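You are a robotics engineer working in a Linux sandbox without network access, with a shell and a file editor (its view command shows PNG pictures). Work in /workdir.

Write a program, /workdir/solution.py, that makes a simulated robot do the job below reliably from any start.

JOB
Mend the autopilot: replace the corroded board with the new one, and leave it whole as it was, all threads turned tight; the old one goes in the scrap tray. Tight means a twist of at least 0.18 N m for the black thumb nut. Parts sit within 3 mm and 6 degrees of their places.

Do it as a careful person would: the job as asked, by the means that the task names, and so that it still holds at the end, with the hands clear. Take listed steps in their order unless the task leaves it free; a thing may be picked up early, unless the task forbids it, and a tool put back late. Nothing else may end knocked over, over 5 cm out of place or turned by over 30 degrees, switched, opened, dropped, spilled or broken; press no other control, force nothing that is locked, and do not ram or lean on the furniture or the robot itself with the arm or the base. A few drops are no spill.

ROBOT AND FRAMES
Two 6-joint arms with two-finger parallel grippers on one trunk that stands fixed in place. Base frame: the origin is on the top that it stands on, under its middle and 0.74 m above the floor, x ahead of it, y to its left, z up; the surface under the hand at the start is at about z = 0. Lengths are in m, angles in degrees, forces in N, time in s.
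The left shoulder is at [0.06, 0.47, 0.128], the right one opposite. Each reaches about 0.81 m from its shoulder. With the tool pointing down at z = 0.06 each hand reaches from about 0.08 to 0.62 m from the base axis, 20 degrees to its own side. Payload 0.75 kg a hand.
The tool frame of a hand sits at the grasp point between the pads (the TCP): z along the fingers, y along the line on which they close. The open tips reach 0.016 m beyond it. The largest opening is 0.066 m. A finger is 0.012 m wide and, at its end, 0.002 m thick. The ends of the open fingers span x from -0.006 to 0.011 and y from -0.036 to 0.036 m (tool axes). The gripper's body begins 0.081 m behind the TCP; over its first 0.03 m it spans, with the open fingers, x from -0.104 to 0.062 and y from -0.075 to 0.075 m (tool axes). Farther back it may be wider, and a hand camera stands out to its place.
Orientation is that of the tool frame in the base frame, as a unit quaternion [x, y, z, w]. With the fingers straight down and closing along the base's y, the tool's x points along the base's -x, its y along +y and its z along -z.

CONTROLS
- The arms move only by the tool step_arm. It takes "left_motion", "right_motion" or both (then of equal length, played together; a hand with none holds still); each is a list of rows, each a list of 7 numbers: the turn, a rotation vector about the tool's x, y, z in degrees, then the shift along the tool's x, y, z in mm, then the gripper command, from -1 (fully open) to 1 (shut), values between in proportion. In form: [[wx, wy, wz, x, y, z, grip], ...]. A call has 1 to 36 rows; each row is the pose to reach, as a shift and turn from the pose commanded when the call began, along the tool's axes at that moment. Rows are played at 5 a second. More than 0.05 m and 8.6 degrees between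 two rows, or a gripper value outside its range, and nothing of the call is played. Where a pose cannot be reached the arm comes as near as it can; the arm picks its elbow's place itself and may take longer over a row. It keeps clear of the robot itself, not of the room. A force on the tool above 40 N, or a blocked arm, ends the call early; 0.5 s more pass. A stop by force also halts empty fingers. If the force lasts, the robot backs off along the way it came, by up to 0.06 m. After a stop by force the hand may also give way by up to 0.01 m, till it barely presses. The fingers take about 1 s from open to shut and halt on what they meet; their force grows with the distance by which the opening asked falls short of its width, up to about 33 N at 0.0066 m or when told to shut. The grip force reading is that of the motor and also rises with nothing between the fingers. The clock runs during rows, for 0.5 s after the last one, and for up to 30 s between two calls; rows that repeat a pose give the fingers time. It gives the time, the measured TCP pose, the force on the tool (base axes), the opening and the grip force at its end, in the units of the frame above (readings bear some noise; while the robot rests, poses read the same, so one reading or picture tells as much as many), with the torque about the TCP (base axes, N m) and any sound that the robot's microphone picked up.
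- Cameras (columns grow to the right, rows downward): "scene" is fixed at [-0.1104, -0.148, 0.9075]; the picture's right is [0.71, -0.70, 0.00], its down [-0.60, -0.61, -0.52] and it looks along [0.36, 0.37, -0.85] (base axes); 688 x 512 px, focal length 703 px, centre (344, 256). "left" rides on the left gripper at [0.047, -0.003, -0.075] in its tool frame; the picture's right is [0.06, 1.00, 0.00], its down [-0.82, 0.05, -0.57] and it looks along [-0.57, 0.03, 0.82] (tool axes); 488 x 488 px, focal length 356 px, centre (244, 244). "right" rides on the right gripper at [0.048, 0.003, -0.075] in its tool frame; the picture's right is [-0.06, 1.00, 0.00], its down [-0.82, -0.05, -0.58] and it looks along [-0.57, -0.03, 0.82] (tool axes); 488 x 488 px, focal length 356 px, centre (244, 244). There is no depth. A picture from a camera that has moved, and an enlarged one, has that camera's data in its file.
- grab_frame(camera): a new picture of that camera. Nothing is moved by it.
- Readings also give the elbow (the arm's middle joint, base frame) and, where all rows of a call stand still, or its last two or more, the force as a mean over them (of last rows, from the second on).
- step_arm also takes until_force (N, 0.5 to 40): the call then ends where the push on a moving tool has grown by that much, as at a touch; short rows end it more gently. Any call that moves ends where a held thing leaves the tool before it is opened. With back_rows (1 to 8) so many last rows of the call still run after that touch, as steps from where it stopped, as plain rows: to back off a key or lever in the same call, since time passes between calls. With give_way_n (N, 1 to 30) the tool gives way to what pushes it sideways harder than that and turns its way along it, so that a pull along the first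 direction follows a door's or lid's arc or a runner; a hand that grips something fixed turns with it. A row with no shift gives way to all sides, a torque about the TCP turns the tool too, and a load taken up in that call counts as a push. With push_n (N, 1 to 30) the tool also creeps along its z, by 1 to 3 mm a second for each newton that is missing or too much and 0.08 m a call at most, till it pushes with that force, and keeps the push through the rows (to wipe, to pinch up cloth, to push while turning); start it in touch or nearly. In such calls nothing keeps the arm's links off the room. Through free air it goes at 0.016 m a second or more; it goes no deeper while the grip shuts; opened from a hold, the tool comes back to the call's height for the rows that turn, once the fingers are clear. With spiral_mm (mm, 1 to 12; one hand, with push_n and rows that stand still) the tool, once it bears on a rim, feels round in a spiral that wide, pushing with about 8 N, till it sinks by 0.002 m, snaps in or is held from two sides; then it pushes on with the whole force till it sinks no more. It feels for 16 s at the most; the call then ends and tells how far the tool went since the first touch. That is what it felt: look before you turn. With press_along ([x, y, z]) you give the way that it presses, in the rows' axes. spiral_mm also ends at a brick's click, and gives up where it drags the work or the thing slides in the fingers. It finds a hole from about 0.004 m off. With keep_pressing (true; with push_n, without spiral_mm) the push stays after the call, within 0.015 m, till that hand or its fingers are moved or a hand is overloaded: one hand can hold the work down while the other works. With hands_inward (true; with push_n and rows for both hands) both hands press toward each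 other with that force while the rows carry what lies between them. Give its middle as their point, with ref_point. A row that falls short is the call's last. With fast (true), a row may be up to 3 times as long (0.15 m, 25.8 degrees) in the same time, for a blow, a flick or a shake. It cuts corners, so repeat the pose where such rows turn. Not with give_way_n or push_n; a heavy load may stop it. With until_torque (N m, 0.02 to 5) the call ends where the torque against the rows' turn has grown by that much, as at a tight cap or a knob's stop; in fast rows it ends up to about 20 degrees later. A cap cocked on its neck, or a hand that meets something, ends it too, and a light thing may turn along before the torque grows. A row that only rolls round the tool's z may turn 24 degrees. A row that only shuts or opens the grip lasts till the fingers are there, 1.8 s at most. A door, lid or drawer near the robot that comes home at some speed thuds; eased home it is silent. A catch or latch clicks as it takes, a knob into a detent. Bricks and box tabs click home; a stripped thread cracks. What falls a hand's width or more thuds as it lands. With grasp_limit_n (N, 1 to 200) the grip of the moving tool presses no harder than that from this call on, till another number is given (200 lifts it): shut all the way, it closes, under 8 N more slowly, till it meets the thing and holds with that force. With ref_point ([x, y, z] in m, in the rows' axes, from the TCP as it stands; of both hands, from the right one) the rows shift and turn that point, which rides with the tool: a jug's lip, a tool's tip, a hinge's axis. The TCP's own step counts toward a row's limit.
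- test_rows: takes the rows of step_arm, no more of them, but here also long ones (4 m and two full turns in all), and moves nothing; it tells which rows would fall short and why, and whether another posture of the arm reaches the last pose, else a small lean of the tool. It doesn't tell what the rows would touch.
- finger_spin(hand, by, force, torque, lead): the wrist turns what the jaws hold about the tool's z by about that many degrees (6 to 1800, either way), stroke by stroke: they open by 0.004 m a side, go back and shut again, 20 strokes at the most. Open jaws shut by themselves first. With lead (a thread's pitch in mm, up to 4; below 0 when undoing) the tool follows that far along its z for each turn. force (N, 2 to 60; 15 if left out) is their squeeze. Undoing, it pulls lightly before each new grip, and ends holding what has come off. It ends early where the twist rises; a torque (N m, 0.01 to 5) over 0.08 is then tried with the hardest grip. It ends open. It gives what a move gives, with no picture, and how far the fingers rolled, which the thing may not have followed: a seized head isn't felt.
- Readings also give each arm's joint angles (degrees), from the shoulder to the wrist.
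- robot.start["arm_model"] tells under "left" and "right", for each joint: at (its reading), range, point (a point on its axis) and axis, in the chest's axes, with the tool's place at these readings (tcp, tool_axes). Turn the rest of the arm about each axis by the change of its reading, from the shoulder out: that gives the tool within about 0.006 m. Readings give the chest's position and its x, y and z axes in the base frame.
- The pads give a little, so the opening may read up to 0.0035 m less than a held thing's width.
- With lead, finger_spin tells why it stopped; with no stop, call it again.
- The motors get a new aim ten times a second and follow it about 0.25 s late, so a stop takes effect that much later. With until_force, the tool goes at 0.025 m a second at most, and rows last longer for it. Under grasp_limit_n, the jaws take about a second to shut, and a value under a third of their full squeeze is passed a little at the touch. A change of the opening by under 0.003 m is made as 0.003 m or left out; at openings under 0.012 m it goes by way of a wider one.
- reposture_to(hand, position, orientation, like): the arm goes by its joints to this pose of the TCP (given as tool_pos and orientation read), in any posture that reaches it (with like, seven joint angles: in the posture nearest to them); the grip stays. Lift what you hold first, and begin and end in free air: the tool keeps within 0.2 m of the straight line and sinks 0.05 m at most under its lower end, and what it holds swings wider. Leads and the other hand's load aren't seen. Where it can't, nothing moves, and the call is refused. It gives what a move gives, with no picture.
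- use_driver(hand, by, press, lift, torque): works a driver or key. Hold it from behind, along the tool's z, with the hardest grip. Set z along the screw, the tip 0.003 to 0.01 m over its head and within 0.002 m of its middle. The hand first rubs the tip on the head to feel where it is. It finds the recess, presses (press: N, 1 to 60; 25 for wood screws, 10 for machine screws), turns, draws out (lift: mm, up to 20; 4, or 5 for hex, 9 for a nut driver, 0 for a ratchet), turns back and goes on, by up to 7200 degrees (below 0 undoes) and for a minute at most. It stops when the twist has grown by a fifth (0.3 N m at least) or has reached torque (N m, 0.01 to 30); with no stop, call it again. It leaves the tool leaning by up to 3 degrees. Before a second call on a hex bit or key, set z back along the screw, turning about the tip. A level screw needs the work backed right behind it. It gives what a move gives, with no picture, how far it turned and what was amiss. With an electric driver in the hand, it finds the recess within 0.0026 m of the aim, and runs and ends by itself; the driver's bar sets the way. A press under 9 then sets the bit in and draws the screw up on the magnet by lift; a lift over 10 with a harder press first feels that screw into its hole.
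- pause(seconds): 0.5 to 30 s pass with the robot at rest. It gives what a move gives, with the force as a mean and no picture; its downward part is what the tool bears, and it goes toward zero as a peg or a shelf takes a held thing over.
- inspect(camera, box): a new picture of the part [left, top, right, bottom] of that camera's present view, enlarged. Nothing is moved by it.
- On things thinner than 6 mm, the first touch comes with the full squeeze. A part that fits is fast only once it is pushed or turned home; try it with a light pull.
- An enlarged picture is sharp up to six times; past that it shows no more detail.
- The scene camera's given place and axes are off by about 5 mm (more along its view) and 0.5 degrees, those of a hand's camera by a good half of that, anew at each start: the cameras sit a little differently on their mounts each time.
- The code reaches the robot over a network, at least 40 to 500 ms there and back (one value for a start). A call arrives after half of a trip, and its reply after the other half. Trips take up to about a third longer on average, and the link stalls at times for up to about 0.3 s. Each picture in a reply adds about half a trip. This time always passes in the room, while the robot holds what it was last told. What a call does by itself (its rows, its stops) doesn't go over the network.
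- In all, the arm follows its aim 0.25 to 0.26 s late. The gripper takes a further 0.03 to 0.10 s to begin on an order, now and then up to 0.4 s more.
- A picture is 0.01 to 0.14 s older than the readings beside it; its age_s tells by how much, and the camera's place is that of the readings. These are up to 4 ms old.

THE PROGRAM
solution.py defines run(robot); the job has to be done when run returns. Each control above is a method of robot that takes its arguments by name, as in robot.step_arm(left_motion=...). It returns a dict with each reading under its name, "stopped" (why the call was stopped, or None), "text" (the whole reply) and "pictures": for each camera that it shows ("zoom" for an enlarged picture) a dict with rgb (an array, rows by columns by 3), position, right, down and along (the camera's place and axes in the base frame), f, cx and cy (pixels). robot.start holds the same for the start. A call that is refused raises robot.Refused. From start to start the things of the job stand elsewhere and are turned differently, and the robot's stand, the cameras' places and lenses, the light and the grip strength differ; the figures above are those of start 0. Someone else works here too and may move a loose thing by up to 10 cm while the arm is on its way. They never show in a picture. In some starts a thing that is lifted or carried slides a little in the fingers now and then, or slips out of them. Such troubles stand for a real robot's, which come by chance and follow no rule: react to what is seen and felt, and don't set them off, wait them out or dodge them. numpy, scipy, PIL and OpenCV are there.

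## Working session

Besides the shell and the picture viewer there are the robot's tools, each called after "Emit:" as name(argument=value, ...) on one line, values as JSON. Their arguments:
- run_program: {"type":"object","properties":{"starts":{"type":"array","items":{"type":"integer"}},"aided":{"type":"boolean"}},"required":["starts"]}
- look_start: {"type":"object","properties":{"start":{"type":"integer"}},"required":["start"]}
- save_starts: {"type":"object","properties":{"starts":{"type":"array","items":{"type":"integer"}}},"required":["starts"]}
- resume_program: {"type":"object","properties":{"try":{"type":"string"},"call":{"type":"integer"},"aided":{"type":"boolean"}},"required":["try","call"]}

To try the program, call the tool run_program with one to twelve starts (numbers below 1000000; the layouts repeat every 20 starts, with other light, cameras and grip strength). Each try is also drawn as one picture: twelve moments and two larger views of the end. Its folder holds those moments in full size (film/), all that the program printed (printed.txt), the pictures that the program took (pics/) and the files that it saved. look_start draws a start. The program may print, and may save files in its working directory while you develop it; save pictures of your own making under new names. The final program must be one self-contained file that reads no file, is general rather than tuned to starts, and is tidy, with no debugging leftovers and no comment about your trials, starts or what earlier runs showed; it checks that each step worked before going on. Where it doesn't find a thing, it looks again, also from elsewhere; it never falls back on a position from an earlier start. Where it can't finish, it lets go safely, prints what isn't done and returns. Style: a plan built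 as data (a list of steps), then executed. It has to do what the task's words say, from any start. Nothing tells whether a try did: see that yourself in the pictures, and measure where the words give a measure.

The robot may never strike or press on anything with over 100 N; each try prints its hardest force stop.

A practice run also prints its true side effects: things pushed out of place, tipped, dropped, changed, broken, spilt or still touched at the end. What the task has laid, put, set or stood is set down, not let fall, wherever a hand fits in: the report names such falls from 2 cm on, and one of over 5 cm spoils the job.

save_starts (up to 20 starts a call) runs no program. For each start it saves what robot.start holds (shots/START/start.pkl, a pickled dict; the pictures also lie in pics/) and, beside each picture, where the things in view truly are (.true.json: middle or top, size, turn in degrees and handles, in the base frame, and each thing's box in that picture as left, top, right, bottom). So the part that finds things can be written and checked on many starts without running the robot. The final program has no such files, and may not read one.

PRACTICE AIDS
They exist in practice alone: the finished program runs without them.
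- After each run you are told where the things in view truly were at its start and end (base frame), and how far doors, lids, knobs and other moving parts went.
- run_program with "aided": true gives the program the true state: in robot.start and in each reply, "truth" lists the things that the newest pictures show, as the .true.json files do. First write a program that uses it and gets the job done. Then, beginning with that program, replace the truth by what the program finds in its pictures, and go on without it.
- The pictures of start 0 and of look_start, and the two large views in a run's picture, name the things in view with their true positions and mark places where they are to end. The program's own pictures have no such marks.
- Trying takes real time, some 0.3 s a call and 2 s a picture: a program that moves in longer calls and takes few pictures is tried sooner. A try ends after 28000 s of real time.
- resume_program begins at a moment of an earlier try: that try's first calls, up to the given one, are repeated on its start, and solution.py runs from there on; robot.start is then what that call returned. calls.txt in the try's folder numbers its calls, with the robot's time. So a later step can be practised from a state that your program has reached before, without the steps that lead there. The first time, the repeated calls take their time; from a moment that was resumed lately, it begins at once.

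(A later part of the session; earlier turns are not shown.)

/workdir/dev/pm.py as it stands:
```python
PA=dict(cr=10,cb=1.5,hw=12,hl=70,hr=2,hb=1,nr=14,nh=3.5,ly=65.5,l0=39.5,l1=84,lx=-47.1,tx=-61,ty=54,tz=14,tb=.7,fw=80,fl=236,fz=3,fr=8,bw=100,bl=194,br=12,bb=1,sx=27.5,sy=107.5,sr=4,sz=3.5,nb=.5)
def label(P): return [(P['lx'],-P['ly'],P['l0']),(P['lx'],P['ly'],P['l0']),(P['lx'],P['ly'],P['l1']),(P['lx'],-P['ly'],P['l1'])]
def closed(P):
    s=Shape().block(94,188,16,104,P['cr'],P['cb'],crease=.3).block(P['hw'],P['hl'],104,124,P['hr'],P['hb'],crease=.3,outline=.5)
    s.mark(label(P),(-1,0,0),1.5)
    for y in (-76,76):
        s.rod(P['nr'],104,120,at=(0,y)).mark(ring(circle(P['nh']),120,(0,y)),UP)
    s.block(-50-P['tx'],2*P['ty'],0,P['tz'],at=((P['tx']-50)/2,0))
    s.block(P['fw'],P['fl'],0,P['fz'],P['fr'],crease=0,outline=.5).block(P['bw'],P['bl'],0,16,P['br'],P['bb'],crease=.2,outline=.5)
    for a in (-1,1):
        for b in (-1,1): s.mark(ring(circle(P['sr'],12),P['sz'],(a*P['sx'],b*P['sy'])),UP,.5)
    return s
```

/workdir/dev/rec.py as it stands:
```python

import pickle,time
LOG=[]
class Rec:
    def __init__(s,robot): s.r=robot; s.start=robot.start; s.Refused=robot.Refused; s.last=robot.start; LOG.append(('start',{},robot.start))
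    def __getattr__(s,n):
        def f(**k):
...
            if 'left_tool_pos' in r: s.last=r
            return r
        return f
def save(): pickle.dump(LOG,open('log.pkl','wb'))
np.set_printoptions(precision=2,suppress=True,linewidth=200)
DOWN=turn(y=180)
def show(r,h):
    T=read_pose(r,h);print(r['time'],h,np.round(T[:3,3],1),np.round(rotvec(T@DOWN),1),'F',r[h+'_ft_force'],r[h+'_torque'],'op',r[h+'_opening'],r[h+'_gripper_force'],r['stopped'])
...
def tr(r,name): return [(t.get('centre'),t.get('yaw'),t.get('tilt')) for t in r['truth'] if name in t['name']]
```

```bash
cd /workdir; ls; ls src dev runs; wc -l src/*.py dev/*.py; cat dev/mk.sh
```

```text
__pycache__
dev
mont.py
pics
runs
shots
solution.py
src
start0
dev:
PA.pkl
base0.py
calib.py
e1.py
e2.py
e3.py
e4.py
e5.py
kin0.py
mk.sh
pm.py
rec.py

runs:
002_start14
003_start0
004_start0
005_start2
006_start3
007_start3

src:
a_geom.py
b_shapes.py
c_view.py
d_models.py
e_chain.py
f_arm.py
   60 src/a_geom.py
   95 src/b_shapes.py
  202 src/c_view.py
   13 src/d_models.py
   59 src/e_chain.py
  241 src/f_arm.py
   30 dev/base0.py
  103 dev/calib.py
   15 dev/e1.py
   24 dev/e2.py
   32 dev/e3.py
   23 dev/e4.py
   31 dev/e5.py
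   30 dev/kin0.py
   12 dev/pm.py
   18 dev/rec.py
  988 total
#!/bin/bash
# usage: mk.sh exp.py
cd /workdir
PA=$(python3 -c "import pickle;print({k:round(float(v),2) for k,v in pickle.load(open('dev/PA.pkl','rb')).items()})")
cat src/[a-f]_*.py dev/rec.py dev/pm.py > solution.py; sed "s/^PA=%s/PA=$PA/" $1 >> solution.py; python3 -m py_compile solution.py; date
```

```bash
cd /workdir; cat src/a_geom.py src/b_shapes.py src/c_view.py src/d_models.py
```

```text
import cv2
import numpy as np
from scipy.spatial.transform import Rotation

# ---------------------------------------------------------------- geometry (mm, degrees)

HANDS = ("left", "right")
UP = np.array([0.0, 0.0, 1.0])
inv = np.linalg.inv
norm = np.linalg.norm


def unit(v):
    return np.asarray(v, float) / norm(v, axis=-1, keepdims=True)


def pose(place=(0, 0, 0), turn=(0, 0, 0)):
    """A rigid pose from a place and a rotation vector or matrix."""
    T = np.eye(4)
    T[:3, 3] = place
    T[:3, :3] = turn if np.ndim(turn) == 2 else Rotation.from_rotvec(turn, degrees=True).as_matrix()
    return T


def shift(x=0.0, y=0.0, z=0.0):
    return pose((x, y, z))


def turn(x=0.0, y=0.0, z=0.0):
    return pose(turn=(x, y, z))


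def rotvec(T):
    return Rotation.from_matrix(T[:3, :3]).as_rotvec(degrees=True)


def apply(T, points):
    return np.asarray(points, float) @ T[:3, :3].T + T[:3, 3]


def gap(A, B):
    """The shift and the turn, in base axes, that take pose A to pose B."""
    return np.r_[B[:3, 3] - A[:3, 3], rotvec(B @ inv(A))]


def nudge(T, d):
    """Pose T shifted by d[:3] and turned about its own origin by d[3:], in base axes."""
    return pose(T[:3, 3] + d[:3], pose(turn=d[3:])[:3, :3] @ T[:3, :3])


def yaw_of(T):
    return np.degrees(np.arctan2(T[1, 0] - T[0, 1], T[0, 0] + T[1, 1]))


def tilt_of(T):
    return np.degrees(np.arccos(np.clip(T[2, 2], -1, 1)))


def wrap(angle, period=360.0):
    return (angle + period / 2) % period - period / 2


# ---------------------------------------------------------------- shapes

def rounded(width, length, radius, steps=3):
    """The corners of a rectangle with rounded corners, counter-clockwise."""
    if radius <= 0:
        return np.array([[1, 1], [-1, 1], [-1, -1], [1, -1]]) * [width / 2, length / 2]
    corners = []
    for k, centre in enumerate(rounded(width - 2 * radius, length - 2 * radius, 0)):
        a = (k + np.linspace(0, 1, steps + 1)) * np.pi / 2
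        corners.append(centre + radius * np.c_[np.cos(a), np.sin(a)])
    return np.vstack(corners)


def circle(radius, steps=24):
    a = np.arange(steps) * 2 * np.pi / steps
    return radius * np.c_[np.cos(a), np.sin(a)]


def ring(outline, z, at=(0, 0)):
    return np.c_[outline + at, np.full(len(outline), float(z))]


class Shape:
    """Convex solids that hide what lies behind them, and the edges that show in a picture."""

    def __init__(self):
        self.solids = []
        self.edges = np.zeros((0, 4, 3))
        self.crease = np.zeros(0)
        self.outline = np.zeros(0)

    def _add_edges(self, start, end, first, second, crease, outline):
        rows = np.stack(np.broadcast_arrays(start, end, first, second), axis=1)
        self.edges = np.concatenate([self.edges, rows])
        self.crease = np.r_[self.crease, np.broadcast_to(crease, len(rows))]
        self.outline = np.r_[self.outline, np.broadcast_to(outline, len(rows))]

    def solid(self, rings, crease=0.5, outline=1.0, hides=True):
        """A stack of rings; crease and outline weigh its inner edges and its silhouette."""
        rings = np.array(rings, float)
        after = np.roll(rings, -1, axis=1)
        sides = unit(np.cross(after[:-1] - rings[:-1], rings[1:] - rings[:-1]))
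        axis = unit(np.cross(rings[0, 1] - rings[0, 0], rings[0, 2] - rings[0, 1]))
        faces = [-axis, *sides, axis]
        for k in range(len(rings)):
            sharp = np.sum(faces[k] * faces[k + 1], axis=-1) < 0.8
            self._add_edges(rings[k], after[k], faces[k], faces[k + 1], crease * sharp, outline)
        for k, side in enumerate(sides):
            before = np.roll(side, 1, axis=0)
            sharp = np.sum(side * before, axis=-1) < 0.5
            self._add_edges(rings[k], rings[k + 1], side, before, crease * sharp, outline)
        if hides:
            normals = np.vstack([-axis, axis, *sides])
            corners = rings.reshape(-1, 3)
            middle = corners.mean(axis=0)
            self.solids.append((normals, (corners @ normals.T).max(axis=0), middle, norm(corners - middle, axis=1).max()))
        return self

    def block(self, width, length, low, high, radius=0.0, bevel=0.0, at=(0, 0), **weights):
        rings = [ring(rounded(width, length, radius), z, at) for z in (low, high - bevel)]
        if bevel:
            inner = rounded(width - 2 * bevel, length - 2 * bevel, max(radius - bevel, 0.1 * radius))
            rings.append(ring(inner, high, at))
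        return self.solid(rings, **weights)

    def rod(self, radius, low, high, bevel=0.0, at=(0, 0), **weights):
        rings = [ring(circle(radius), z, at) for z in (low, high - bevel)]
        if bevel:
            rings.append(ring(circle(radius - bevel), high, at))
        return self.solid(rings, **weights)

    def mark(self, points, normal, weight=1.0, closed=True):
        """A line drawn on a face: the border of a label, the rim of a hole."""
        points = np.array(points, float)
        ends = np.roll(points, -1, axis=0) if closed else points[1:]
        self._add_edges(points[:len(ends)], ends, normal, normal, weight, 0.0)
        return self

    def hidden(self, eye, points, grow=-0.2):
        """Which points the solids hide from the eye; all in the shape's own frame."""
        out = np.zeros(len(points), bool)
        rays = points - eye
        lengths = norm(rays, axis=1)
        for normals, reach, middle, radius in self.solids:
            near = np.flatnonzero(~out & (norm(np.cross(middle - eye, rays), axis=1) < (radius + 2) * lengths))
            room = reach + grow - normals @ eye
            slope = rays[near] @ normals.T
            with np.errstate(divide="ignore", invalid="ignore"):
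                t = room / slope
            enter = np.where(slope < 0, t, 0.0).max(axis=1)
            leave = np.where(slope >= 0, t, 1.0).min(axis=1)
            out[near] = enter < np.minimum(leave, 1.0)
        return out


# ---------------------------------------------------------------- pictures

class View:
    """A picture with its lens and its camera's pose."""

    def __init__(self, picture):
        self.rgb = np.asarray(picture["rgb"], np.uint8)
        self.f = float(picture["f"])
        self.centre = np.array([picture["cx"], picture["cy"]], float) - 0.5
        axes = np.c_[picture["right"], picture["down"], picture["along"]]
        self.pose = pose(np.array(picture["position"]) * 1000, Rotation.from_matrix(axes).as_matrix())
        self.size = np.array(self.rgb.shape[1::-1])
        self.tone = self.rgb.astype(np.float32)
        self.blockers = []

    def project(self, points):
        local = apply(inv(self.pose), points)
        return local[..., :2] / np.maximum(local[..., 2:], 1.0) * self.f + self.centre

    def rays(self, pixels):
        flat = (np.atleast_2d(pixels) - self.centre) / self.f
        return unit(np.c_[flat, np.ones(len(flat))]) @ self.pose[:3, :3].T

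    def on_level(self, pixels, z):
        """Where the pixels' rays meet the level z."""
        rays, eye = self.rays(pixels), self.pose[:3, 3]
        return eye + rays * ((z - eye[2]) / np.minimum(rays[:, 2:], -1e-3))

    def sees(self, points, scene=(), border=3):
        """Which points lie in the picture, hidden neither by the fingers nor by the scene."""
        pixels, eye = self.project(points), self.pose[:3, 3]
        ok = np.all((pixels > border) & (pixels < self.size - 1 - border), axis=1)
        ok &= (points - eye) @ self.pose[:3, 2] > 10
        for shape, T in [*[(s, self.pose @ L) for s, L in self.blockers], *scene]:
            back = inv(T)
            ok[ok] = ~shape.hidden(apply(back, eye), apply(back, points[ok]))
        return ok

    def edge_points(self, shape, T, scene=(), spacing=5.0):
        """Points on the shape's visible edges: edge, part of the way along it, weight."""
        eye = apply(inv(T), self.pose[:3, 3])
        start, end, first, second = shape.edges.transpose(1, 0, 2)
        toward = unit(eye - (start + end) / 2)
        a, b = np.sum(first * toward, axis=1), np.sum(second * toward, axis=1)
        weight = np.where(a * b < 0, shape.outline, shape.crease * (np.minimum(a, b) > 0.1))
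        pixels = norm(self.project(apply(T, end)) - self.project(apply(T, start)), axis=1)
        total = np.r_[0, np.cumsum(np.minimum(pixels, 1500) * (weight > 0))]
        marks = np.arange(spacing / 2, total[-1], spacing)
        edge = np.searchsorted(total, marks) - 1
        part = (marks - total[edge]) / (total[edge + 1] - total[edge])
        points = start[edge] + (end - start)[edge] * part[:, None]
        ok = self.sees(apply(T, points), [(shape, T), *scene])
        return edge[ok], part[ok], weight[edge[ok]]

    def contour(self, shape, T, scene=(), spacing=5.0):
        """The visible edges as points and directions in the shape's frame, with weights."""
        edge, part, weight = self.edge_points(shape, T, scene, spacing)
        start, way = shape.edges[edge, 0], shape.edges[edge, 1] - shape.edges[edge, 0]
        return start + way * part[:, None], way, weight

    def normals(self, T, points, ways):
        along = self.project(apply(T, points + 1e-3 * ways)) - self.project(apply(T, points))
        return np.c_[-along[:, 1], along[:, 0]] / (norm(along, axis=1, keepdims=True) + 1e-12)

    def steps(self, pixels, normals, reach):
        """Along each normal: the offsets of the colour steps within reach, and their strengths."""
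        offsets = np.arange(-reach - 3, reach + 3.01, 0.5)
        along = np.c_[normals[:, 1], -normals[:, 0]]
        profile = 0
        for side in (-2, -1, 0, 1, 2):
            grid = ((pixels + side * along)[:, None] + offsets[:, None] * normals[:, None]).astype(np.float32)
            profile = profile + cv2.remap(self.tone, grid[..., 0], grid[..., 1], cv2.INTER_LINEAR,
                                          borderMode=cv2.BORDER_REPLICATE) / 5
        kernel = np.arange(-5, 6) * np.exp(-np.arange(-5, 6) ** 2 / 6.0)
        kernel = (kernel / kernel[kernel > 0].sum()).astype(np.float32)
        slope = norm(cv2.filter2D(profile, -1, kernel[None]), axis=2)[:, 5:-5]
        low, mid, high = slope[:, :-2], slope[:, 1:-1], slope[:, 2:]
        peak = (mid > low) & (mid >= high)
        fine = 0.25 * (low - high) / np.minimum(low - 2 * mid + high, -1e-9)
        return offsets[6:-6] + fine * peak, mid * peak / (profile[:, 6:-6].mean(axis=2) + 24)

    def edge_maps(self, blur):
        """For twelve directions, how clearly a colour step runs across each pixel."""
        tone = cv2.GaussianBlur(np.log(self.tone + 24), (0, 0), 1.0)
        gx, gy = (cv2.Sobel(tone, -1, dx, 1 - dx, scale=0.35) for dx in (1, 0))
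        xx, xy, yy = (cv2.GaussianBlur((a * b).sum(axis=2), (0, 0), 1.0) for a, b in ((gx, gx), (gx, gy), (gy, gy)))
        maps = []
        for angle in np.arange(12) * np.pi / 12:
            c, s = float(np.cos(angle)), float(np.sin(angle))
            across = np.maximum(xx * c * c + 2 * xy * c * s + yy * s * s, 0)
            clear = np.sqrt(across) - 1.5 * np.sqrt(np.maximum(xx + yy - across, 0))
            maps.append(cv2.GaussianBlur(np.clip(clear / 0.15, 0, 1), (0, 0), blur))
        return maps


class Fit:
    """A shape's pose as found in pictures. support is the share of its edges that were seen."""

    def __init__(self, T, support=0.0, count=0, information=np.zeros((6, 6))):
        self.pose, self.support, self.count, self.information = T, support, count, information


def doubt(place, angle, about=(0, 0, 0)):
    """A pose's covariance, from spreads of place and of angle about a point that far from its origin."""
    lever = np.eye(6)
    lever[:3, 3:] = np.radians(np.cross(np.eye(3), about))
    spread = np.r_[np.broadcast_to(place, 3), np.broadcast_to(angle, 3)]
    return lever @ np.diag(spread ** 2.0) @ lever.T


def flow(view, T, points):
    """The points' pixels, and how these move with the six numbers of a nudge."""
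    world = apply(T, points)
    local = apply(inv(view.pose), world)
    lens = np.zeros((len(points), 2, 3))
    lens[:, 0, 0] = lens[:, 1, 1] = 1
    lens[:, :, 2] = -local[:, :2] / local[:, 2:]
    lens = lens * (view.f / local[:, 2])[:, None, None] @ view.pose[:3, :3].T
    return view.project(world), np.dstack([lens, np.radians(np.cross((world - T[:3, 3])[:, None], lens))])


def refine(views, shape, start, prior, covariance, scene=(), reaches=(7, 4, 2.5)):
    """Pulls the shape's edges onto the nearest colour steps in the views."""
    T, belief = start, inv(covariance)
    for reach in reaches:
        slopes, offsets, strengths, weights = [], [], [], []
        for view in views:
            points, ways, weight = view.contour(shape, T, scene, spacing=4.0)
            if len(points) == 0:
                continue
            normals = view.normals(T, points, ways)
            grain = np.sqrt(view.f / views[0].f)
            pixels, jacobian = flow(view, T, points)
            offset, strength = view.steps(pixels, normals, reach * grain)
            best = np.argsort(-strength, axis=1)[:, :3]
            slopes.append(np.einsum("ni,nij->nj", normals, jacobian) / grain)
            offsets.append(np.take_along_axis(offset, best, 1) / grain)
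            strengths.append(np.take_along_axis(strength, best, 1))
            weights.append(weight)
        if sum(map(len, weights)) < 12:
            return Fit(start)
        slope, offset, strength, weight = map(np.concatenate, (slopes, offsets, strengths, weights))
        clear = np.clip((strength - 0.04) / 0.14, 0, 1)
        drift, d, rows = gap(prior, T), np.zeros(6), np.arange(len(weight))
        for width in reach * np.array([0.7, 0.5, 0.4, 0.3, 0.25, 0.25]):
            miss = offset - (slope @ d)[:, None]
            trust = clear * (strength / (strength.max(axis=1, keepdims=True) + 1e-9)) / (1 + (miss / width) ** 2) ** 2
            pick = trust.argmax(axis=1)
            w = weight * trust[rows, pick] / max(1.0, width) ** 2
            information = (slope * w[:, None]).T @ slope
            d = np.linalg.solve(information + belief, (slope * w[:, None]).T @ offset[rows, pick] - belief @ drift)
        T = nudge(T, d)
    seen = (clear * np.exp(-(miss / 1.2) ** 2)).max(axis=1)
    return Fit(T, float(weight @ seen / weight.sum()), float(weight @ seen), information)


def guesses(view, shape, prior, covariance, scene=(), keep=3):
    """The poses within the prior's spread at which the shape's edges meet most colour steps."""
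    points, tangents, weight = view.contour(shape, prior, scene, spacing=7.0)
    if len(points) < 10:
        return [prior]
    root = np.linalg.cholesky(covariance)
    _, jacobian = flow(view, prior, points)
    mean = jacobian.mean(axis=0) @ root
    radius = int(np.clip(2.5 * norm(mean, 2), 4, 70))
    _, size, ways = np.linalg.svd((jacobian @ root - mean).reshape(-1, 6) / np.sqrt(len(points)), full_matrices=False)
    counts = np.minimum((2.2 * size[:3] / 3.0 + 0.5).astype(int), (7, 3, 2))
    grids = [np.arange(-n, n + 1) * 2.2 / (n + 0.5) for n in counts]
    maps = [np.pad(m, 3 * radius) for m in view.edge_maps(1.5)]
    found = []
    for steps in np.stack(np.meshgrid(*grids), axis=-1).reshape(-1, 3):
        d = steps @ ways[:3]
        d -= np.linalg.pinv(mean, rcond=0.05) @ mean @ d
        T = nudge(prior, root @ d)
        normals = view.normals(T, points, tangents)
        pixels = np.clip(np.round(view.project(apply(T, points))).astype(int), -2 * radius, view.size + 2 * radius - 1)
        bins = np.round(np.arctan2(normals[:, 1], normals[:, 0]) / np.pi * 12).astype(int) % 12
        score = np.zeros((2 * radius + 1,) * 2, np.float32)
        for (u, v), k, w in zip(pixels + 2 * radius, bins, weight):
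            score += np.float32(w) * maps[k][v:v + len(score), u:u + len(score)]
        v, u = np.unravel_index(score.argmax(), score.shape)
        found.append((score.max(), T, np.array([u, v]) - radius))
    poses = []
    for _, T, slide in sorted(found, key=lambda item: -item[0])[:keep]:
        goal = view.project(apply(T, points)) + slide
        for _ in range(3):
            pixels, jacobian = flow(view, T, points)
            A = jacobian.reshape(-1, 6) / np.sqrt(len(points))
            b = (goal - pixels).ravel() / np.sqrt(len(points))
            T = nudge(T, np.linalg.solve(A.T @ A + inv(covariance), A.T @ b - inv(covariance) @ gap(prior, T)))
        poses.append(T)
    return poses


def locate(views, shape, prior, covariance, scene=()):
    """The best fit of the shape near the prior."""
    starts = [prior, *guesses(views[0], shape, prior, covariance, scene)]
    best = max((refine(views[:1], shape, T, prior, covariance, scene) for T in starts),
               key=lambda fit: fit.count * fit.support)
    return refine(views, shape, best.pose, prior, covariance, scene, reaches=(4, 2.5, 2))


# ---------------------------------------------------------------- the things

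def fingers(opening, margin=0.0):
    """Both fingers in the tool frame; with a margin, all that the gripper may hide."""
    shape = Shape()
    for side in (-1, 1):
        def section(z, x0, x1, y0, y1):
            outline = rounded(x1 - x0 + 2 * margin, y1 - y0 + 2 * margin, 0)
            return ring(outline, z, ((x0 + x1) / 2, side * (opening + y0 + y1) / 2))
        shape.solid([section(-58.3, -28.0, 23.55, 7.41, 33.98), section(15.5 + margin, -1.25, 8.69, -0.07, 1.7)], crease=0)
    return shape
```

```bash
cd /workdir; cat src/e_chain.py src/f_arm.py
```

```text
# ---------------------------------------------------------------- the arms' joints

JOINTS = [0, 1, 3, 4, 5, 6]


def read_pose(reply, hand):
    return pose(np.array(reply[hand + "_tool_pos"]) * 1000, Rotation.from_quat(reply[hand + "_orientation"]).as_matrix())


class Chain:
    """The kinematics of one arm."""

    def __init__(self, start, hand):
        model = start["arm_model"][hand]
        chest = pose(np.array(start["chest position"]) * 1000,
                     Rotation.from_matrix(np.transpose(start["chest axes"])).as_matrix())
        self.zero = np.array(model["at"])[JOINTS]
        self.limits = np.array(model["range"])[JOINTS]
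        self.points = apply(chest, np.array(model["point"])[JOINTS] * 1000)
        self.axes = unit(np.array(model["axis"])[JOINTS] @ chest[:3, :3].T)
        self.tool = chest @ pose(np.array(model["tcp"]) * 1000,
                                 Rotation.from_matrix(np.transpose(model["tool_axes"])).as_matrix())

    def frames(self, q):
        """The tool's pose, and each joint's point and axis."""
        T, points, axes = np.eye(4), [], []
        turns = Rotation.from_rotvec(self.axes * (q - self.zero)[:, None], degrees=True).as_matrix()
        for point, axis, R in zip(self.points, self.axes, turns):
            points.append(apply(T, point))
            axes.append(T[:3, :3] @ axis)
            T = T @ pose(point - R @ point, R)
        return T @ self.tool, np.array(points), np.array(axes)

    def forward(self, q):
        return self.frames(q)[0]

    def jacobian(self, q):
        T, points, axes = self.frames(q)
        return np.vstack([np.radians(np.cross(axes, T[:3, 3] - points)).T, axes.T])

    def solve(self, goal, q):
        """The joint angles near q that reach the goal, or None."""
        for _ in range(40):
            miss = gap(self.forward(q), goal)
            if np.abs(miss).max() < 1e-3:
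                return q
            step = np.linalg.lstsq(self.jacobian(q), miss, rcond=1e-4)[0]
            q = q + step * min(1.0, 20 / np.abs(step).max())
        return None

    def torques(self, q, payload=0.0):
        """Roughly the torque (N m) that the arm's weight and a payload (kg) put on each joint."""
        T, points, axes = self.frames(q)
        masses = [(1, 0.9, (points[1] + 3 * points[2]) / 4), (2, 0.7, points[3]), (3, 0.4, points[4]),
                  (5, 0.8, apply(T, (0, 0, -110))), (5, payload, T[:3, 3])]
        return np.array([sum(m * 9.81e-3 * np.cross(c - points[j], -UP) @ axes[j] for link, m, c in masses if link >= j)
                         for j in range(6)])


class Stuck(Exception):
    """A step can't be finished."""


class Skew:
    """How an arm's true tool pose lies from its reading: a Gaussian process, fed by pictures."""

    def __init__(self, chain):
        self.chain = chain
        self.places, self.values, self.noises = [], [], []
        self.gram = np.zeros((0, 0))
        self.solver = self.weights = None

    def _place(self, q, payload):
        T, J = self.chain.forward(q), self.chain.jacobian(q)
        stand = np.zeros((6, 3))
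        stand[0, 0] = stand[1, 1] = 6.0
        stand[:, 2] = np.r_[np.radians(np.cross(UP, T[:3, 3] - (300, 0, 0))), UP]
        hand = np.kron(np.eye(2), T[:3, :3]) * (0.3, 0.3, 0.8, 0.3, 0.3, 0.3)
        load = J * (self.chain.torques(q, payload) - self.chain.torques(q)) * (0, 0.2, 0.2, 0.5, 0.5, 0)
        return q, J, np.c_[2.0 * J, stand, hand, load]

    @staticmethod
    def _kernel(a, b):
        apart = a[0] - b[0]
        smooth = 0.5 ** 2 * np.exp(-(apart / 50) ** 2) + 0.2 ** 2 * np.exp(-np.sum((apart / 25) ** 2))
        return (a[1] * smooth) @ b[1].T + a[2] @ b[2].T

    def _cross(self, place):
        return np.hstack([np.zeros((6, 0))] + [self._kernel(place, other) for other in self.places])

    def mean(self, q, payload):
        return self._cross(self._place(q, payload)) @ self.weights if self.places else np.zeros(6)

    def covariance(self, q, payload):
        place = self._place(q, payload)
        cross = self._cross(place)
        return self._kernel(place, place) - (cross @ self.solver @ cross.T if self.places else 0)

    def learn(self, q, payload, value, noise):
        """Adds a sighting; the newest counts most."""
        place = self._place(q, payload)
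        cross = self._cross(place)
        self.gram = np.block([[self.gram, cross.T], [cross, self._kernel(place, place)]])
        for store, item in ((self.places, place), (self.values, value), (self.noises, noise)):
            store.append(item)
        total = self.gram.copy()
        for k, own in enumerate(self.noises):
            floor = doubt(0.1, 0.04) if k == len(self.noises) - 1 else doubt(0.5, 0.2)
            total[6 * k:6 * k + 6, 6 * k:6 * k + 6] += own + floor
        self.solver = inv(total)
        self.weights = self.solver @ np.concatenate(self.values)


class Arm:
    """One arm, moved in true poses. Its commands allow for the joints' sag and friction."""

    SAG = np.array([0.0, 0.12, 0.12, 0.7, 0.7, 0.0])
    JITTER = np.array([0.07, 0.12, 0.15, 0.12, 0.18, 0.12])
    SPAN = 66.0

    def __init__(self, robot, hand):
        self.robot, self.hand = robot, hand
        self.chain = Chain(robot.start, hand)
        self.skew = Skew(self.chain)
        self.slack = np.array([0.3, 0.65, 0.5, 0.12, 0.12, 0.3])
        self.side, self.astray = np.zeros(6), np.zeros(6)
        self.unsure = np.array([np.diag([1.0, (0.4 * width) ** 2]) for width in self.slack])
        self.grip, self.payload = -1.0, 0.0
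        self.read(robot.start)
        self.mount = inv(read_pose(robot.start, hand)) @ View(robot.start["pictures"][hand]).pose

    def read(self, reply):
        self.reply = reply
        rough = np.array(reply[self.hand + "_joint angles"])[JOINTS]
        exact = self.chain.solve(read_pose(reply, self.hand), rough)
        self.q = rough if exact is None else exact
        self.opening = reply[self.hand + "_opening"] * 1000
        self.force = np.array(reply[self.hand + "_ft_force"])
        return reply

    def pose_at(self, q):
        return nudge(self.chain.forward(q), self.skew.mean(q, self.payload))

    @property
    def pose(self):
        return self.pose_at(self.q)

    def joints_for(self, goal, near=None):
        """The joint readings at which the tool truly stands at the goal, or None."""
        q = self.q if near is None else near
        for _ in range(3):
            d = self.skew.mean(q, self.payload)
            q = self.chain.solve(nudge(goal, -d), q)
            if q is None:
                return None
        return q

    def _aim(self, q, side):
        """The joint command under which the arm comes to rest at q."""
        return q - self.SAG * self.chain.torques(q, self.payload) + side * self.slack

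    def _adapt(self, aim, travelled):
        """A Kalman step per joint on the offset of the command and on the width of the friction band."""
        miss = aim - self._aim(self.q, self.side)
        for j, P in enumerate(self.unsure):
            P += np.diag([0.03 ** 2 + (travelled / 120) ** 2, 0.005 ** 2 + (travelled / 4000) ** 2])
            row = np.array([1.0, self.side[j]])
            gain = P @ row / (row @ P @ row + self.JITTER[j] ** 2)
            P -= np.outer(gain, row @ P)
            self.slack[j] = np.clip(self.slack[j] + gain[1] * miss[j], 0.02, 1.4)
            self.astray[j] = miss[j] * (1 - gain @ row)

    def forget_aim(self):
        """After a call that has changed the command in a way of its own."""
        self.astray[:] = 0
        self.unsure[:, 0, 0] += 1.0

    def play(self, path, free=True, **options):
        """Runs through (joints, side of the friction band) pairs. Returns why it stopped, if it did."""
        for first in range(0, len(path), 36):
            part, before = path[first:first + 36], self.chain.forward(self.q)
            aims = [self._aim(q, side) for q, side in part]
            back = inv(self.chain.forward(self._aim(self.q, self.side) + self.astray))
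            steps = [back @ self.chain.forward(aim) for aim in aims]
            rows = [[*map(float, rotvec(D)), *map(float, D[:3, 3]), float(self.grip)] for D in steps]
            stopped = self.call("step_arm", **{self.hand + "_motion": rows}, **options)["stopped"]
            if stopped:
                self.side = min(part, key=lambda item: norm(item[0] - self.q))[1]
                self.forget_aim()
                return stopped
            self.side = part[-1][1]
            if free:
                self._adapt(aims[-1], norm(gap(before, self.chain.forward(self.q))))
            else:
                self.astray = aims[-1] - self._aim(self.q, self.side)
        return None

    def call(self, control, **arguments):
        """A control whose reply holds readings. The command stays as it is known."""
        return self.read(getattr(self.robot, control)(**arguments))

    def nudge_rows(self, rows, **options):
        """Plays rows in the tool's axes, in touch with something: the command is kept track of."""
        aim = self._aim(self.q, self.side) + self.astray
        rows = [[*map(float, row[:6]), float(row[6] if len(row) > 6 else self.grip)] for row in rows]
        self.grip = rows[-1][6]
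        before = self.q
        reply = self.call("step_arm", **{self.hand + "_motion": rows}, **options)
        self.side = np.where(np.abs(self.q - before) > 0.3, np.sign(self.q - before), self.side)
        end = self.chain.solve(self.chain.forward(aim) @ pose(rows[-1][3:6], rows[-1][:3]), self.q)
        if reply["stopped"] or end is None or "push_n" in options or "give_way_n" in options:
            self.forget_aim()
        else:
            self.astray = end - self._aim(self.q, self.side)
        return reply

    def follow(self, joints, **options):
        """Runs through joint angles, taking up each joint's friction as it turns round."""
        side, edge, path = self.side.copy(), self.q.copy(), []
        for q, ahead in zip(joints, joints[1:] + joints[-1:]):
            turned = np.where((ahead - edge) * side <= 0, np.abs(ahead - edge) > 0.15, False)
            side = np.where(turned, np.sign(ahead - edge), side)
            edge = np.where((q - edge) * side > 0, q, edge)
            path.append((q, side))
        return self.play(path + path[-1:], **options)

    def line(self, goal, pace):
        """Joint angles along the straight line to the goal, with a soft start and end."""
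        end = self.joints_for(goal)
        if end is None:
            raise Stuck(f"the {self.hand} arm can't reach there")
        start = self.chain.forward(self.q)
        d = gap(start, self.chain.forward(end))
        count = int(np.ceil(1.5 * max(norm(d[:3]) / pace, norm(d[3:]) / 6.5, 1.0)))
        joints = [self.q]
        for t in np.linspace(0, 1, count + 1)[1:]:
            q = self.chain.solve(nudge(start, d * t * t * (3 - 2 * t)), joints[-1])
            if q is None:
                raise Stuck(f"the {self.hand} arm can't reach there")
            joints.append(q)
        return joints

    def glide(self, goal, pace=20.0, **options):
        return self.follow(self.line(goal, pace), **options)

    def settle(self, goal, way=-UP, within=0.7, tries=5):
        """Comes to rest at the goal with every joint loaded for a move along the way."""
        q = self.joints_for(goal)
        onward = None if q is None else self.joints_for(nudge(goal, np.r_[10 * way, 0, 0, 0]), q)
        if onward is None:
            raise Stuck(f"the {self.hand} arm can't reach there")
        moving = np.abs(onward - q) > 0.15
        side = np.where(moving, np.sign(onward - q), np.where(self.side == 0, 1.0, self.side))
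        for _ in range(tries):
            miss = gap(self.pose, goal)
            along = miss[:3] @ way
            near = norm(miss[:3] - along * way) < within and abs(along) < 2 * within and norm(miss[3:]) < within
            if near and np.all(side == self.side):
                break
            back = ((q - self.q) * side < -0.05) | (self.side != side)
            behind = np.where(back, q - 0.35 * side, self.q)
            path = [(behind, np.where(back, -side, side))] * 2 + [(behind, side)] if back.any() else []
            self.play(path + [((behind + q) / 2, side), (q, side), (q, side)])
        return gap(self.pose, goal)

    def fingers_to(self, opening, **options):
        self.nudge_rows([[0] * 6 + [np.clip(1 - 2 * opening / self.SPAN, -1, 1)]], **options)

    def view(self, reply):
        view = View(next(iter(reply["pictures"].values())))
        view.pose = self.pose @ self.mount
        view.blockers = [(fingers(self.opening, 0.8), inv(self.mount))]
        return view

    def look(self):
        return self.view(self.robot.grab_frame(camera=self.hand))

    def find_mount(self, view):
        """Finds where the camera sits on the hand, from the fingers in its picture."""
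        view.pose, view.blockers = self.mount, []
        fit = locate([view], fingers(self.opening), np.eye(4), doubt(3.0, 0.3, self.mount[:3, 3]))
        self.mount = inv(fit.pose) @ self.mount
        return fit.support

    def sight(self, views, shape, T, scene=()):
        """Corrects the arm's true pose by pictures of a shape that stands at T."""
        tool = self.pose
        lever = np.eye(6)
        lever[:3, 3:] = np.radians(np.cross(np.eye(3), T[:3, 3] - tool[:3, 3])).T
        spread = 2.0 * self.skew.covariance(self.q, self.payload) + doubt(1.0, 0.4)
        fit = locate(views, shape, T, lever @ spread @ lever.T, scene)
        if fit.support > 0.45 and fit.count > 60:
            true = T @ inv(fit.pose) @ tool
            noise = inv(lever.T @ fit.information @ lever / 4 + inv(doubt(30, 10)))
            self.skew.learn(self.q, self.payload, gap(self.chain.forward(self.q), true), noise)
            for view in views:
                view.pose = self.pose @ self.mount
        return fit
```

```bash
cd /workdir; cat dev/rec.py dev/pm.py dev/e5.py dev/calib.py mont.py
```

```text
import pickle,time
LOG=[]
class Rec:
    def __init__(s,robot): s.r=robot; s.start=robot.start; s.Refused=robot.Refused; s.last=robot.start; LOG.append(('start',{},robot.start))
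    def __getattr__(s,n):
        def f(**k):
            t=time.time();r=getattr(s.r,n)(**k);r['wall']=time.time()-t; LOG.append((n,k,r))
            if 'left_tool_pos' in r: s.last=r
            return r
        return f
def save(): pickle.dump(LOG,open('log.pkl','wb'))
np.set_printoptions(precision=2,suppress=True,linewidth=200)
DOWN=turn(y=180)
def show(r,h):
    T=read_pose(r,h);print(r['time'],h,np.round(T[:3,3],1),np.round(rotvec(T@DOWN),1),'F',r[h+'_ft_force'],r[h+'_torque'],'op',r[h+'_opening'],r[h+'_gripper_force'],r['stopped'])
def extra(r): return [l for l in r['text'].split('\n') if not l.startswith(('left_','right_','chest','time','left joints','right joints'))]
def tr(r,name): return [(t.get('centre'),t.get('yaw'),t.get('tilt')) for t in r['truth'] if name in t['name']]
PA=dict(cr=10,cb=1.5,hw=12,hl=70,hr=2,hb=1,nr=14,nh=3.5,ly=65.5,l0=39.5,l1=84,lx=-47.1,tx=-61,ty=54,tz=14,tb=.7,fw=80,fl=236,fz=3,fr=8,bw=100,bl=194,br=12,bb=1,sx=27.5,sy=107.5,sr=4,sz=3.5,nb=.5)
def label(P): return [(P['lx'],-P['ly'],P['l0']),(P['lx'],P['ly'],P['l0']),(P['lx'],P['ly'],P['l1']),(P['lx'],-P['ly'],P['l1'])]
def closed(P):
    s=Shape().block(94,188,16,104,P['cr'],P['cb'],crease=.3).block(P['hw'],P['hl'],104,124,P['hr'],P['hb'],crease=.3,outline=.5)
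    s.mark(label(P),(-1,0,0),1.5)
    for y in (-76,76):
        s.rod(P['nr'],104,120,at=(0,y)).mark(ring(circle(P['nh']),120,(0,y)),UP)
    s.block(-50-P['tx'],2*P['ty'],0,P['tz'],at=((P['tx']-50)/2,0))
    s.block(P['fw'],P['fl'],0,P['fz'],P['fr'],crease=0,outline=.5).block(P['bw'],P['bl'],0,16,P['br'],P['bb'],crease=.2,outline=.5)
    for a in (-1,1):
        for b in (-1,1): s.mark(ring(circle(P['sr'],12),P['sz'],(a*P['sx'],b*P['sy'])),UP,.5)
    return s
PA=%s
def run(robot):
    R=Rec(robot)
    try:
        A={h:Arm(R,h) for h in HANDS};T=shift(*np.array(tr(R.start,'cover')[0][0][:2])*1000);S=closed(PA)
        for h in HANDS: print(A[h].find_mount(View(R.start['pictures'][h])),A[h].mount[:3,3])
        A['right'].glide(shift(250,-350,250)@DOWN)
        a=A['left'];h='left'
        G=T@shift(0,76,122.5)@turn(z=-90)@DOWN
        for off in ((0,30,70),(0,0,25)):
            goal=shift(*off)@G;a.glide(goal);print('glide',gap(a.pose,goal))
            p=a.pose;f=a.sight([a.look()],S,T);print(f.support,f.count,gap(p,a.pose))
        for off in ((1,1,25),(-1,0,25),(0,0,25)):
            goal=shift(*off)@G;n=len(LOG);print('settle',a.settle(goal),len(LOG)-n,a.slack)
        a.fingers_to(40)
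        def roll(to,g=None,**k):
            d=(to-a.q[5])*np.sign(a.chain.frames(a.q)[2][5]@a.pose[:3,2]);n=int(np.ceil(abs(d)/23))
            return a.nudge_rows([[0,0,d*(i+1)/n,0,0,0] for i in range(n)],**k)
        roll(-150)
        q=a.joints_for(G);q[5]=a.q[5];G=G@turn(z=yaw_of(inv(G)@a.pose))
        print('settle',a.settle(shift(z=20)@G));a.glide(G,8);print('down',gap(a.pose,G));print('settle',a.settle(G))
        for i in range(14):
            a.fingers_to(0);z0=a.pose[2,3];o=a.opening
            r=roll(150);z1=a.pose[2,3];o1=a.opening;tq=r['left_torque']
            r=a.nudge_rows([[0,0,0,0,0,-4],[0,0,0,0,0,-8]]);z2=a.pose[2,3]
            print(i,'open',o,o1,a.opening,'z',round(z0,1),round(z1,1),round(z2,1),tq,a.force,(inv(G)@a.pose)[:2,3],tr(r,'nut'),extra(r),r['time'])
            if z2-z1>3: break
            a.nudge_rows([[0,0,0,0,0,7.2]]);a.fingers_to(38);roll(-150)
        a.glide(shift(z=25)@a.pose,8);a.look();print(tr(R.last,'nut'),a.opening)
        for n in ('step_arm','grab_frame'): print(n,np.array([r['wall'] for m,k,r in LOG if m==n]))
    finally: save()
import sys,os,pickle,json,glob
_src=''.join(open(f).read() for f in sorted(glob.glob('/workdir/src/[a-e]_*.py')))
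exec(_src)
from PIL import Image
np.set_printoptions(precision=2,suppress=True,linewidth=200)
def loadlog(run): return pickle.load(open(glob.glob(f'/workdir/runs/{run}*/log.pkl')[0],'rb'))
def loadpic(f):
    d=json.load(open(f[:-4]+'.json'));d['rgb']=np.array(Image.open(f).convert('RGB'));return d
def toolpose(r,h): return pose(np.array(r[h+'_tool_pos'])*1000,Rotation.from_quat(r[h+'_orientation']).as_matrix())
def draw(v,scene,S=2,gain=1.0):
    im=cv2.resize(np.clip(v.rgb*float(gain),0,255).astype(np.uint8),None,fx=S,fy=S,interpolation=cv2.INTER_CUBIC)
    for i,(s,T) in enumerate(scene):
        p,n,w=v.contour(s,T,[x for j,x in enumerate(scene) if j!=i],spacing=4)
        for u,ww in zip(v.project(apply(T,p)),w):
            cv2.circle(im,tuple(np.round(((u+.5)*S-.5)*16).astype(int)),12,(255,255,0) if ww>=1 else (255,0,255),-1,cv2.LINE_AA,4)
    return im
def tile(ims,out='/tmp/m.png',cols=2):
    h=max(i.shape[0] for i in ims);w=max(i.shape[1] for i in ims)
    W=np.zeros((h*((len(ims)+cols-1)//cols),w*cols,3),np.uint8)
    for k,i in enumerate(ims): W[h*(k//cols):h*(k//cols)+i.shape[0],w*(k%cols):w*(k%cols)+i.shape[1]]=i
    Image.fromarray(W).save(out)
def ortho(v,T,ax,level,ur,vr,S=5,gain=1.5,grid=10):
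    """plane ax=level in frame T; remaining axes as (u right, v up)"""
    o=[i for i in range(3) if i!=ax]
    U,V=np.meshgrid(np.arange(ur[0],ur[1],1/S),np.arange(vr[1],vr[0],-1/S))
    P=np.zeros(U.shape+(3,));P[...,ax]=level;P[...,o[0]]=U;P[...,o[1]]=V
    g=v.project(apply(T,P)).astype(np.float32)
    im=np.clip(cv2.remap(v.rgb,g[...,0],g[...,1],cv2.INTER_CUBIC)*float(gain),0,255).astype(np.uint8)
    ov=im.copy()
    for a in range(int(np.ceil(ur[0]/grid))*grid,int(ur[1]),grid):
        x=int(round((a-ur[0])*S));cv2.line(ov,(x,0),(x,im.shape[0]),(255,255,0),1)
    for a in range(int(np.ceil(vr[0]/grid))*grid,int(vr[1]),grid):
        y=int(round((vr[1]-a)*S));cv2.line(ov,(0,y),(im.shape[1],y),(255,255,0),1)
    im=cv2.addWeighted(im,.75,ov,.25,0)
    for a in range(int(np.ceil(ur[0]/grid))*grid,int(ur[1]),grid): cv2.putText(im,str(a),(int((a-ur[0])*S)-8,10),0,.35,(255,255,0))
    for a in range(int(np.ceil(vr[0]/grid))*grid,int(vr[1]),grid): cv2.putText(im,str(a),(0,int((vr[1]-a)*S)+3),0,.35,(255,255,0))
    return im
def pnp(v,P,U):
    from scipy.optimize import least_squares
    T0=v.pose.copy()
    def f(d):
        v.pose=nudge(T0,d);return np.r_[(v.project(np.array(P,float))-U).ravel(),d*0.02]
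    r=least_squares(f,np.zeros(6));f(r.x);return r.x,np.abs(r.fun).max()
def match(v,pix,nrm,reach,thr=0.04):
    off,st=v.steps(pix,nrm,reach)
    sc=np.minimum(st,0.3)*np.exp(-.5*(off/(reach*.6))**2)
    k=sc.argmax(1);i=np.arange(len(k))
    return off[i,k],st[i,k]*(st[i,k]>thr)
def bundle(groups,build,P,free,reaches=(6,4,3,2,2),prior=(0.02,0.02),verbose=True,damp=.3):
    """groups: list of lists of views sharing a camera. build(P,gi)->[(shape,T)]"""
    for reach in reaches:
        rowsA=[];rowsb=[];ng=len(groups);stats=[]
        for gi,g in enumerate(groups):
            for v in g:
                sc=build(P,v);pert=[build({**P,k:P[k]+0.01},v) for k in free]
                res=[]
                for i,(s,T) in enumerate(sc):
                    oth=[x for j,x in enumerate(sc) if j!=i]
                    e,t,w=v.edge_points(s,T,oth,3)
                    if len(e)==0: continue
                    pts=lambda s,T:apply(T,s.edges[e,0]+(s.edges[e,1]-s.edges[e,0])*t[:,None])
                    X=pts(s,T);n=v.normals(T,*v.contour(s,T,oth,3)[:2]);u=v.project(X)
                    o,st=match(v,u,n,reach*max(1,(v.f/356)**.5))
                    W=np.sqrt(w*np.minimum(st,.2)/.2/(1+(o/(reach*.25))**2))
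                    A=np.zeros((len(e),len(free)+6*ng))
                    for k,ps in enumerate(pert): A[:,k]=((v.project(pts(*ps[i]))-u)*n).sum(1)/.01
                    T0=v.pose
                    for k in range(6):
                        d=np.zeros(6);d[k]=.01;v.pose=nudge(T0,d);A[:,len(free)+6*gi+k]=((v.project(X)-u)*n).sum(1)/.01
                    v.pose=T0
                    rowsA.append(A*W[:,None]);rowsb.append(o*W);res+=list(np.abs(o[st>0]))
                stats.append(np.median(res) if res else -1)
        A=np.vstack(rowsA);b=np.concatenate(rowsb)
        H=A.T@A+np.diag(np.r_[np.full(len(free),damp),np.tile(np.repeat(prior,3),ng)])
        anchor=np.r_[np.zeros(len(free)),np.concatenate([np.repeat(prior,3)*gap(g[0].pose,g[0].given) if hasattr(g[0],'given') else np.zeros(6) for g in groups])]
        x=np.linalg.solve(H,A.T@b+anchor)
        for k,d in zip(free,x):P[k]+=d
        for gi,g in enumerate(groups):
            for v in g:v.pose=nudge(v.pose,x[len(free)+6*gi:][:6])
    if verbose:
        sd=np.sqrt(np.diag(inv(H)))*.5
        print('med',np.array(stats));print(' '.join(f'{k}={P[k]:.2f}({s:.2f})' for k,s in zip(free,sd)))
    return P
def mount_from(start,h):
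    v=View(start['pictures'][h]);v.pose=inv(toolpose(start,h))@v.pose
    f=locate([v],fingers(start[h+'_opening']*1000),np.eye(4),doubt(3,.3,v.pose[:3,3]))
    return inv(f.pose)@v.pose
def groups_of(run):
    L=loadlog(run);G=[];M={h:mount_from(L[0][2],h) for h in HANDS};last=None;prev={}
    for i,(n,k,r) in enumerate(L):
        if 'left_tool_pos' in r: last=r;prev={}
        if n in('grab_frame','inspect'):
            h=k['camera'];v=View(list(r['pictures'].values())[0]);v.h=h;v.call=i;v.truth=r.get('truth');v.read=v.pose.copy();v.r={a:b for a,b in last.items() if a not in('pictures','text')}
            if h!='scene':
                v.tool=toolpose(last,h);v.op=last[h+'_opening']*1000;v.mount=M[h];v.pose=v.tool@M[h]
                v.blockers=[(fingers(v.op,.8),inv(M[h]))]
            if h in prev: prev[h].append(v)
            else: prev[h]=[v];G.append(prev[h])
    return G
def camfit(g,shape,T,sig=(6,4),scene=()):
    f=locate(g,shape,T,doubt(*sig,g[0].pose[:3,3]-T[:3,3]),scene)
    for v in g:v.pose=T@inv(f.pose)@v.pose
    return f
import sys
from PIL import Image, ImageDraw
def mont(files,out,cols=3,scale=1.0,label=True):
    ims=[Image.open(f).convert('RGB') for f in files]
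    w=int(max(i.width for i in ims)*scale);h=int(max(i.height for i in ims)*scale)
    rows=(len(ims)+cols-1)//cols
    W=Image.new('RGB',(w*cols,h*rows))
    d=ImageDraw.Draw(W)
    for k,(i,f) in enumerate(zip(ims,files)):
        if scale!=1: i=i.resize((int(i.width*scale),int(i.height*scale)),Image.LANCZOS)
        W.paste(i,(w*(k%cols),h*(k//cols)))
        if label: d.text((w*(k%cols)+3,h*(k//cols)+3),'/'.join(f.split('/')[-3:]).replace('/pics',''),fill=(255,255,0))
    W.save(out)
if __name__=='__main__':
    mont(sys.argv[4:],sys.argv[1],int(sys.argv[2]),float(sys.argv[3]))
```

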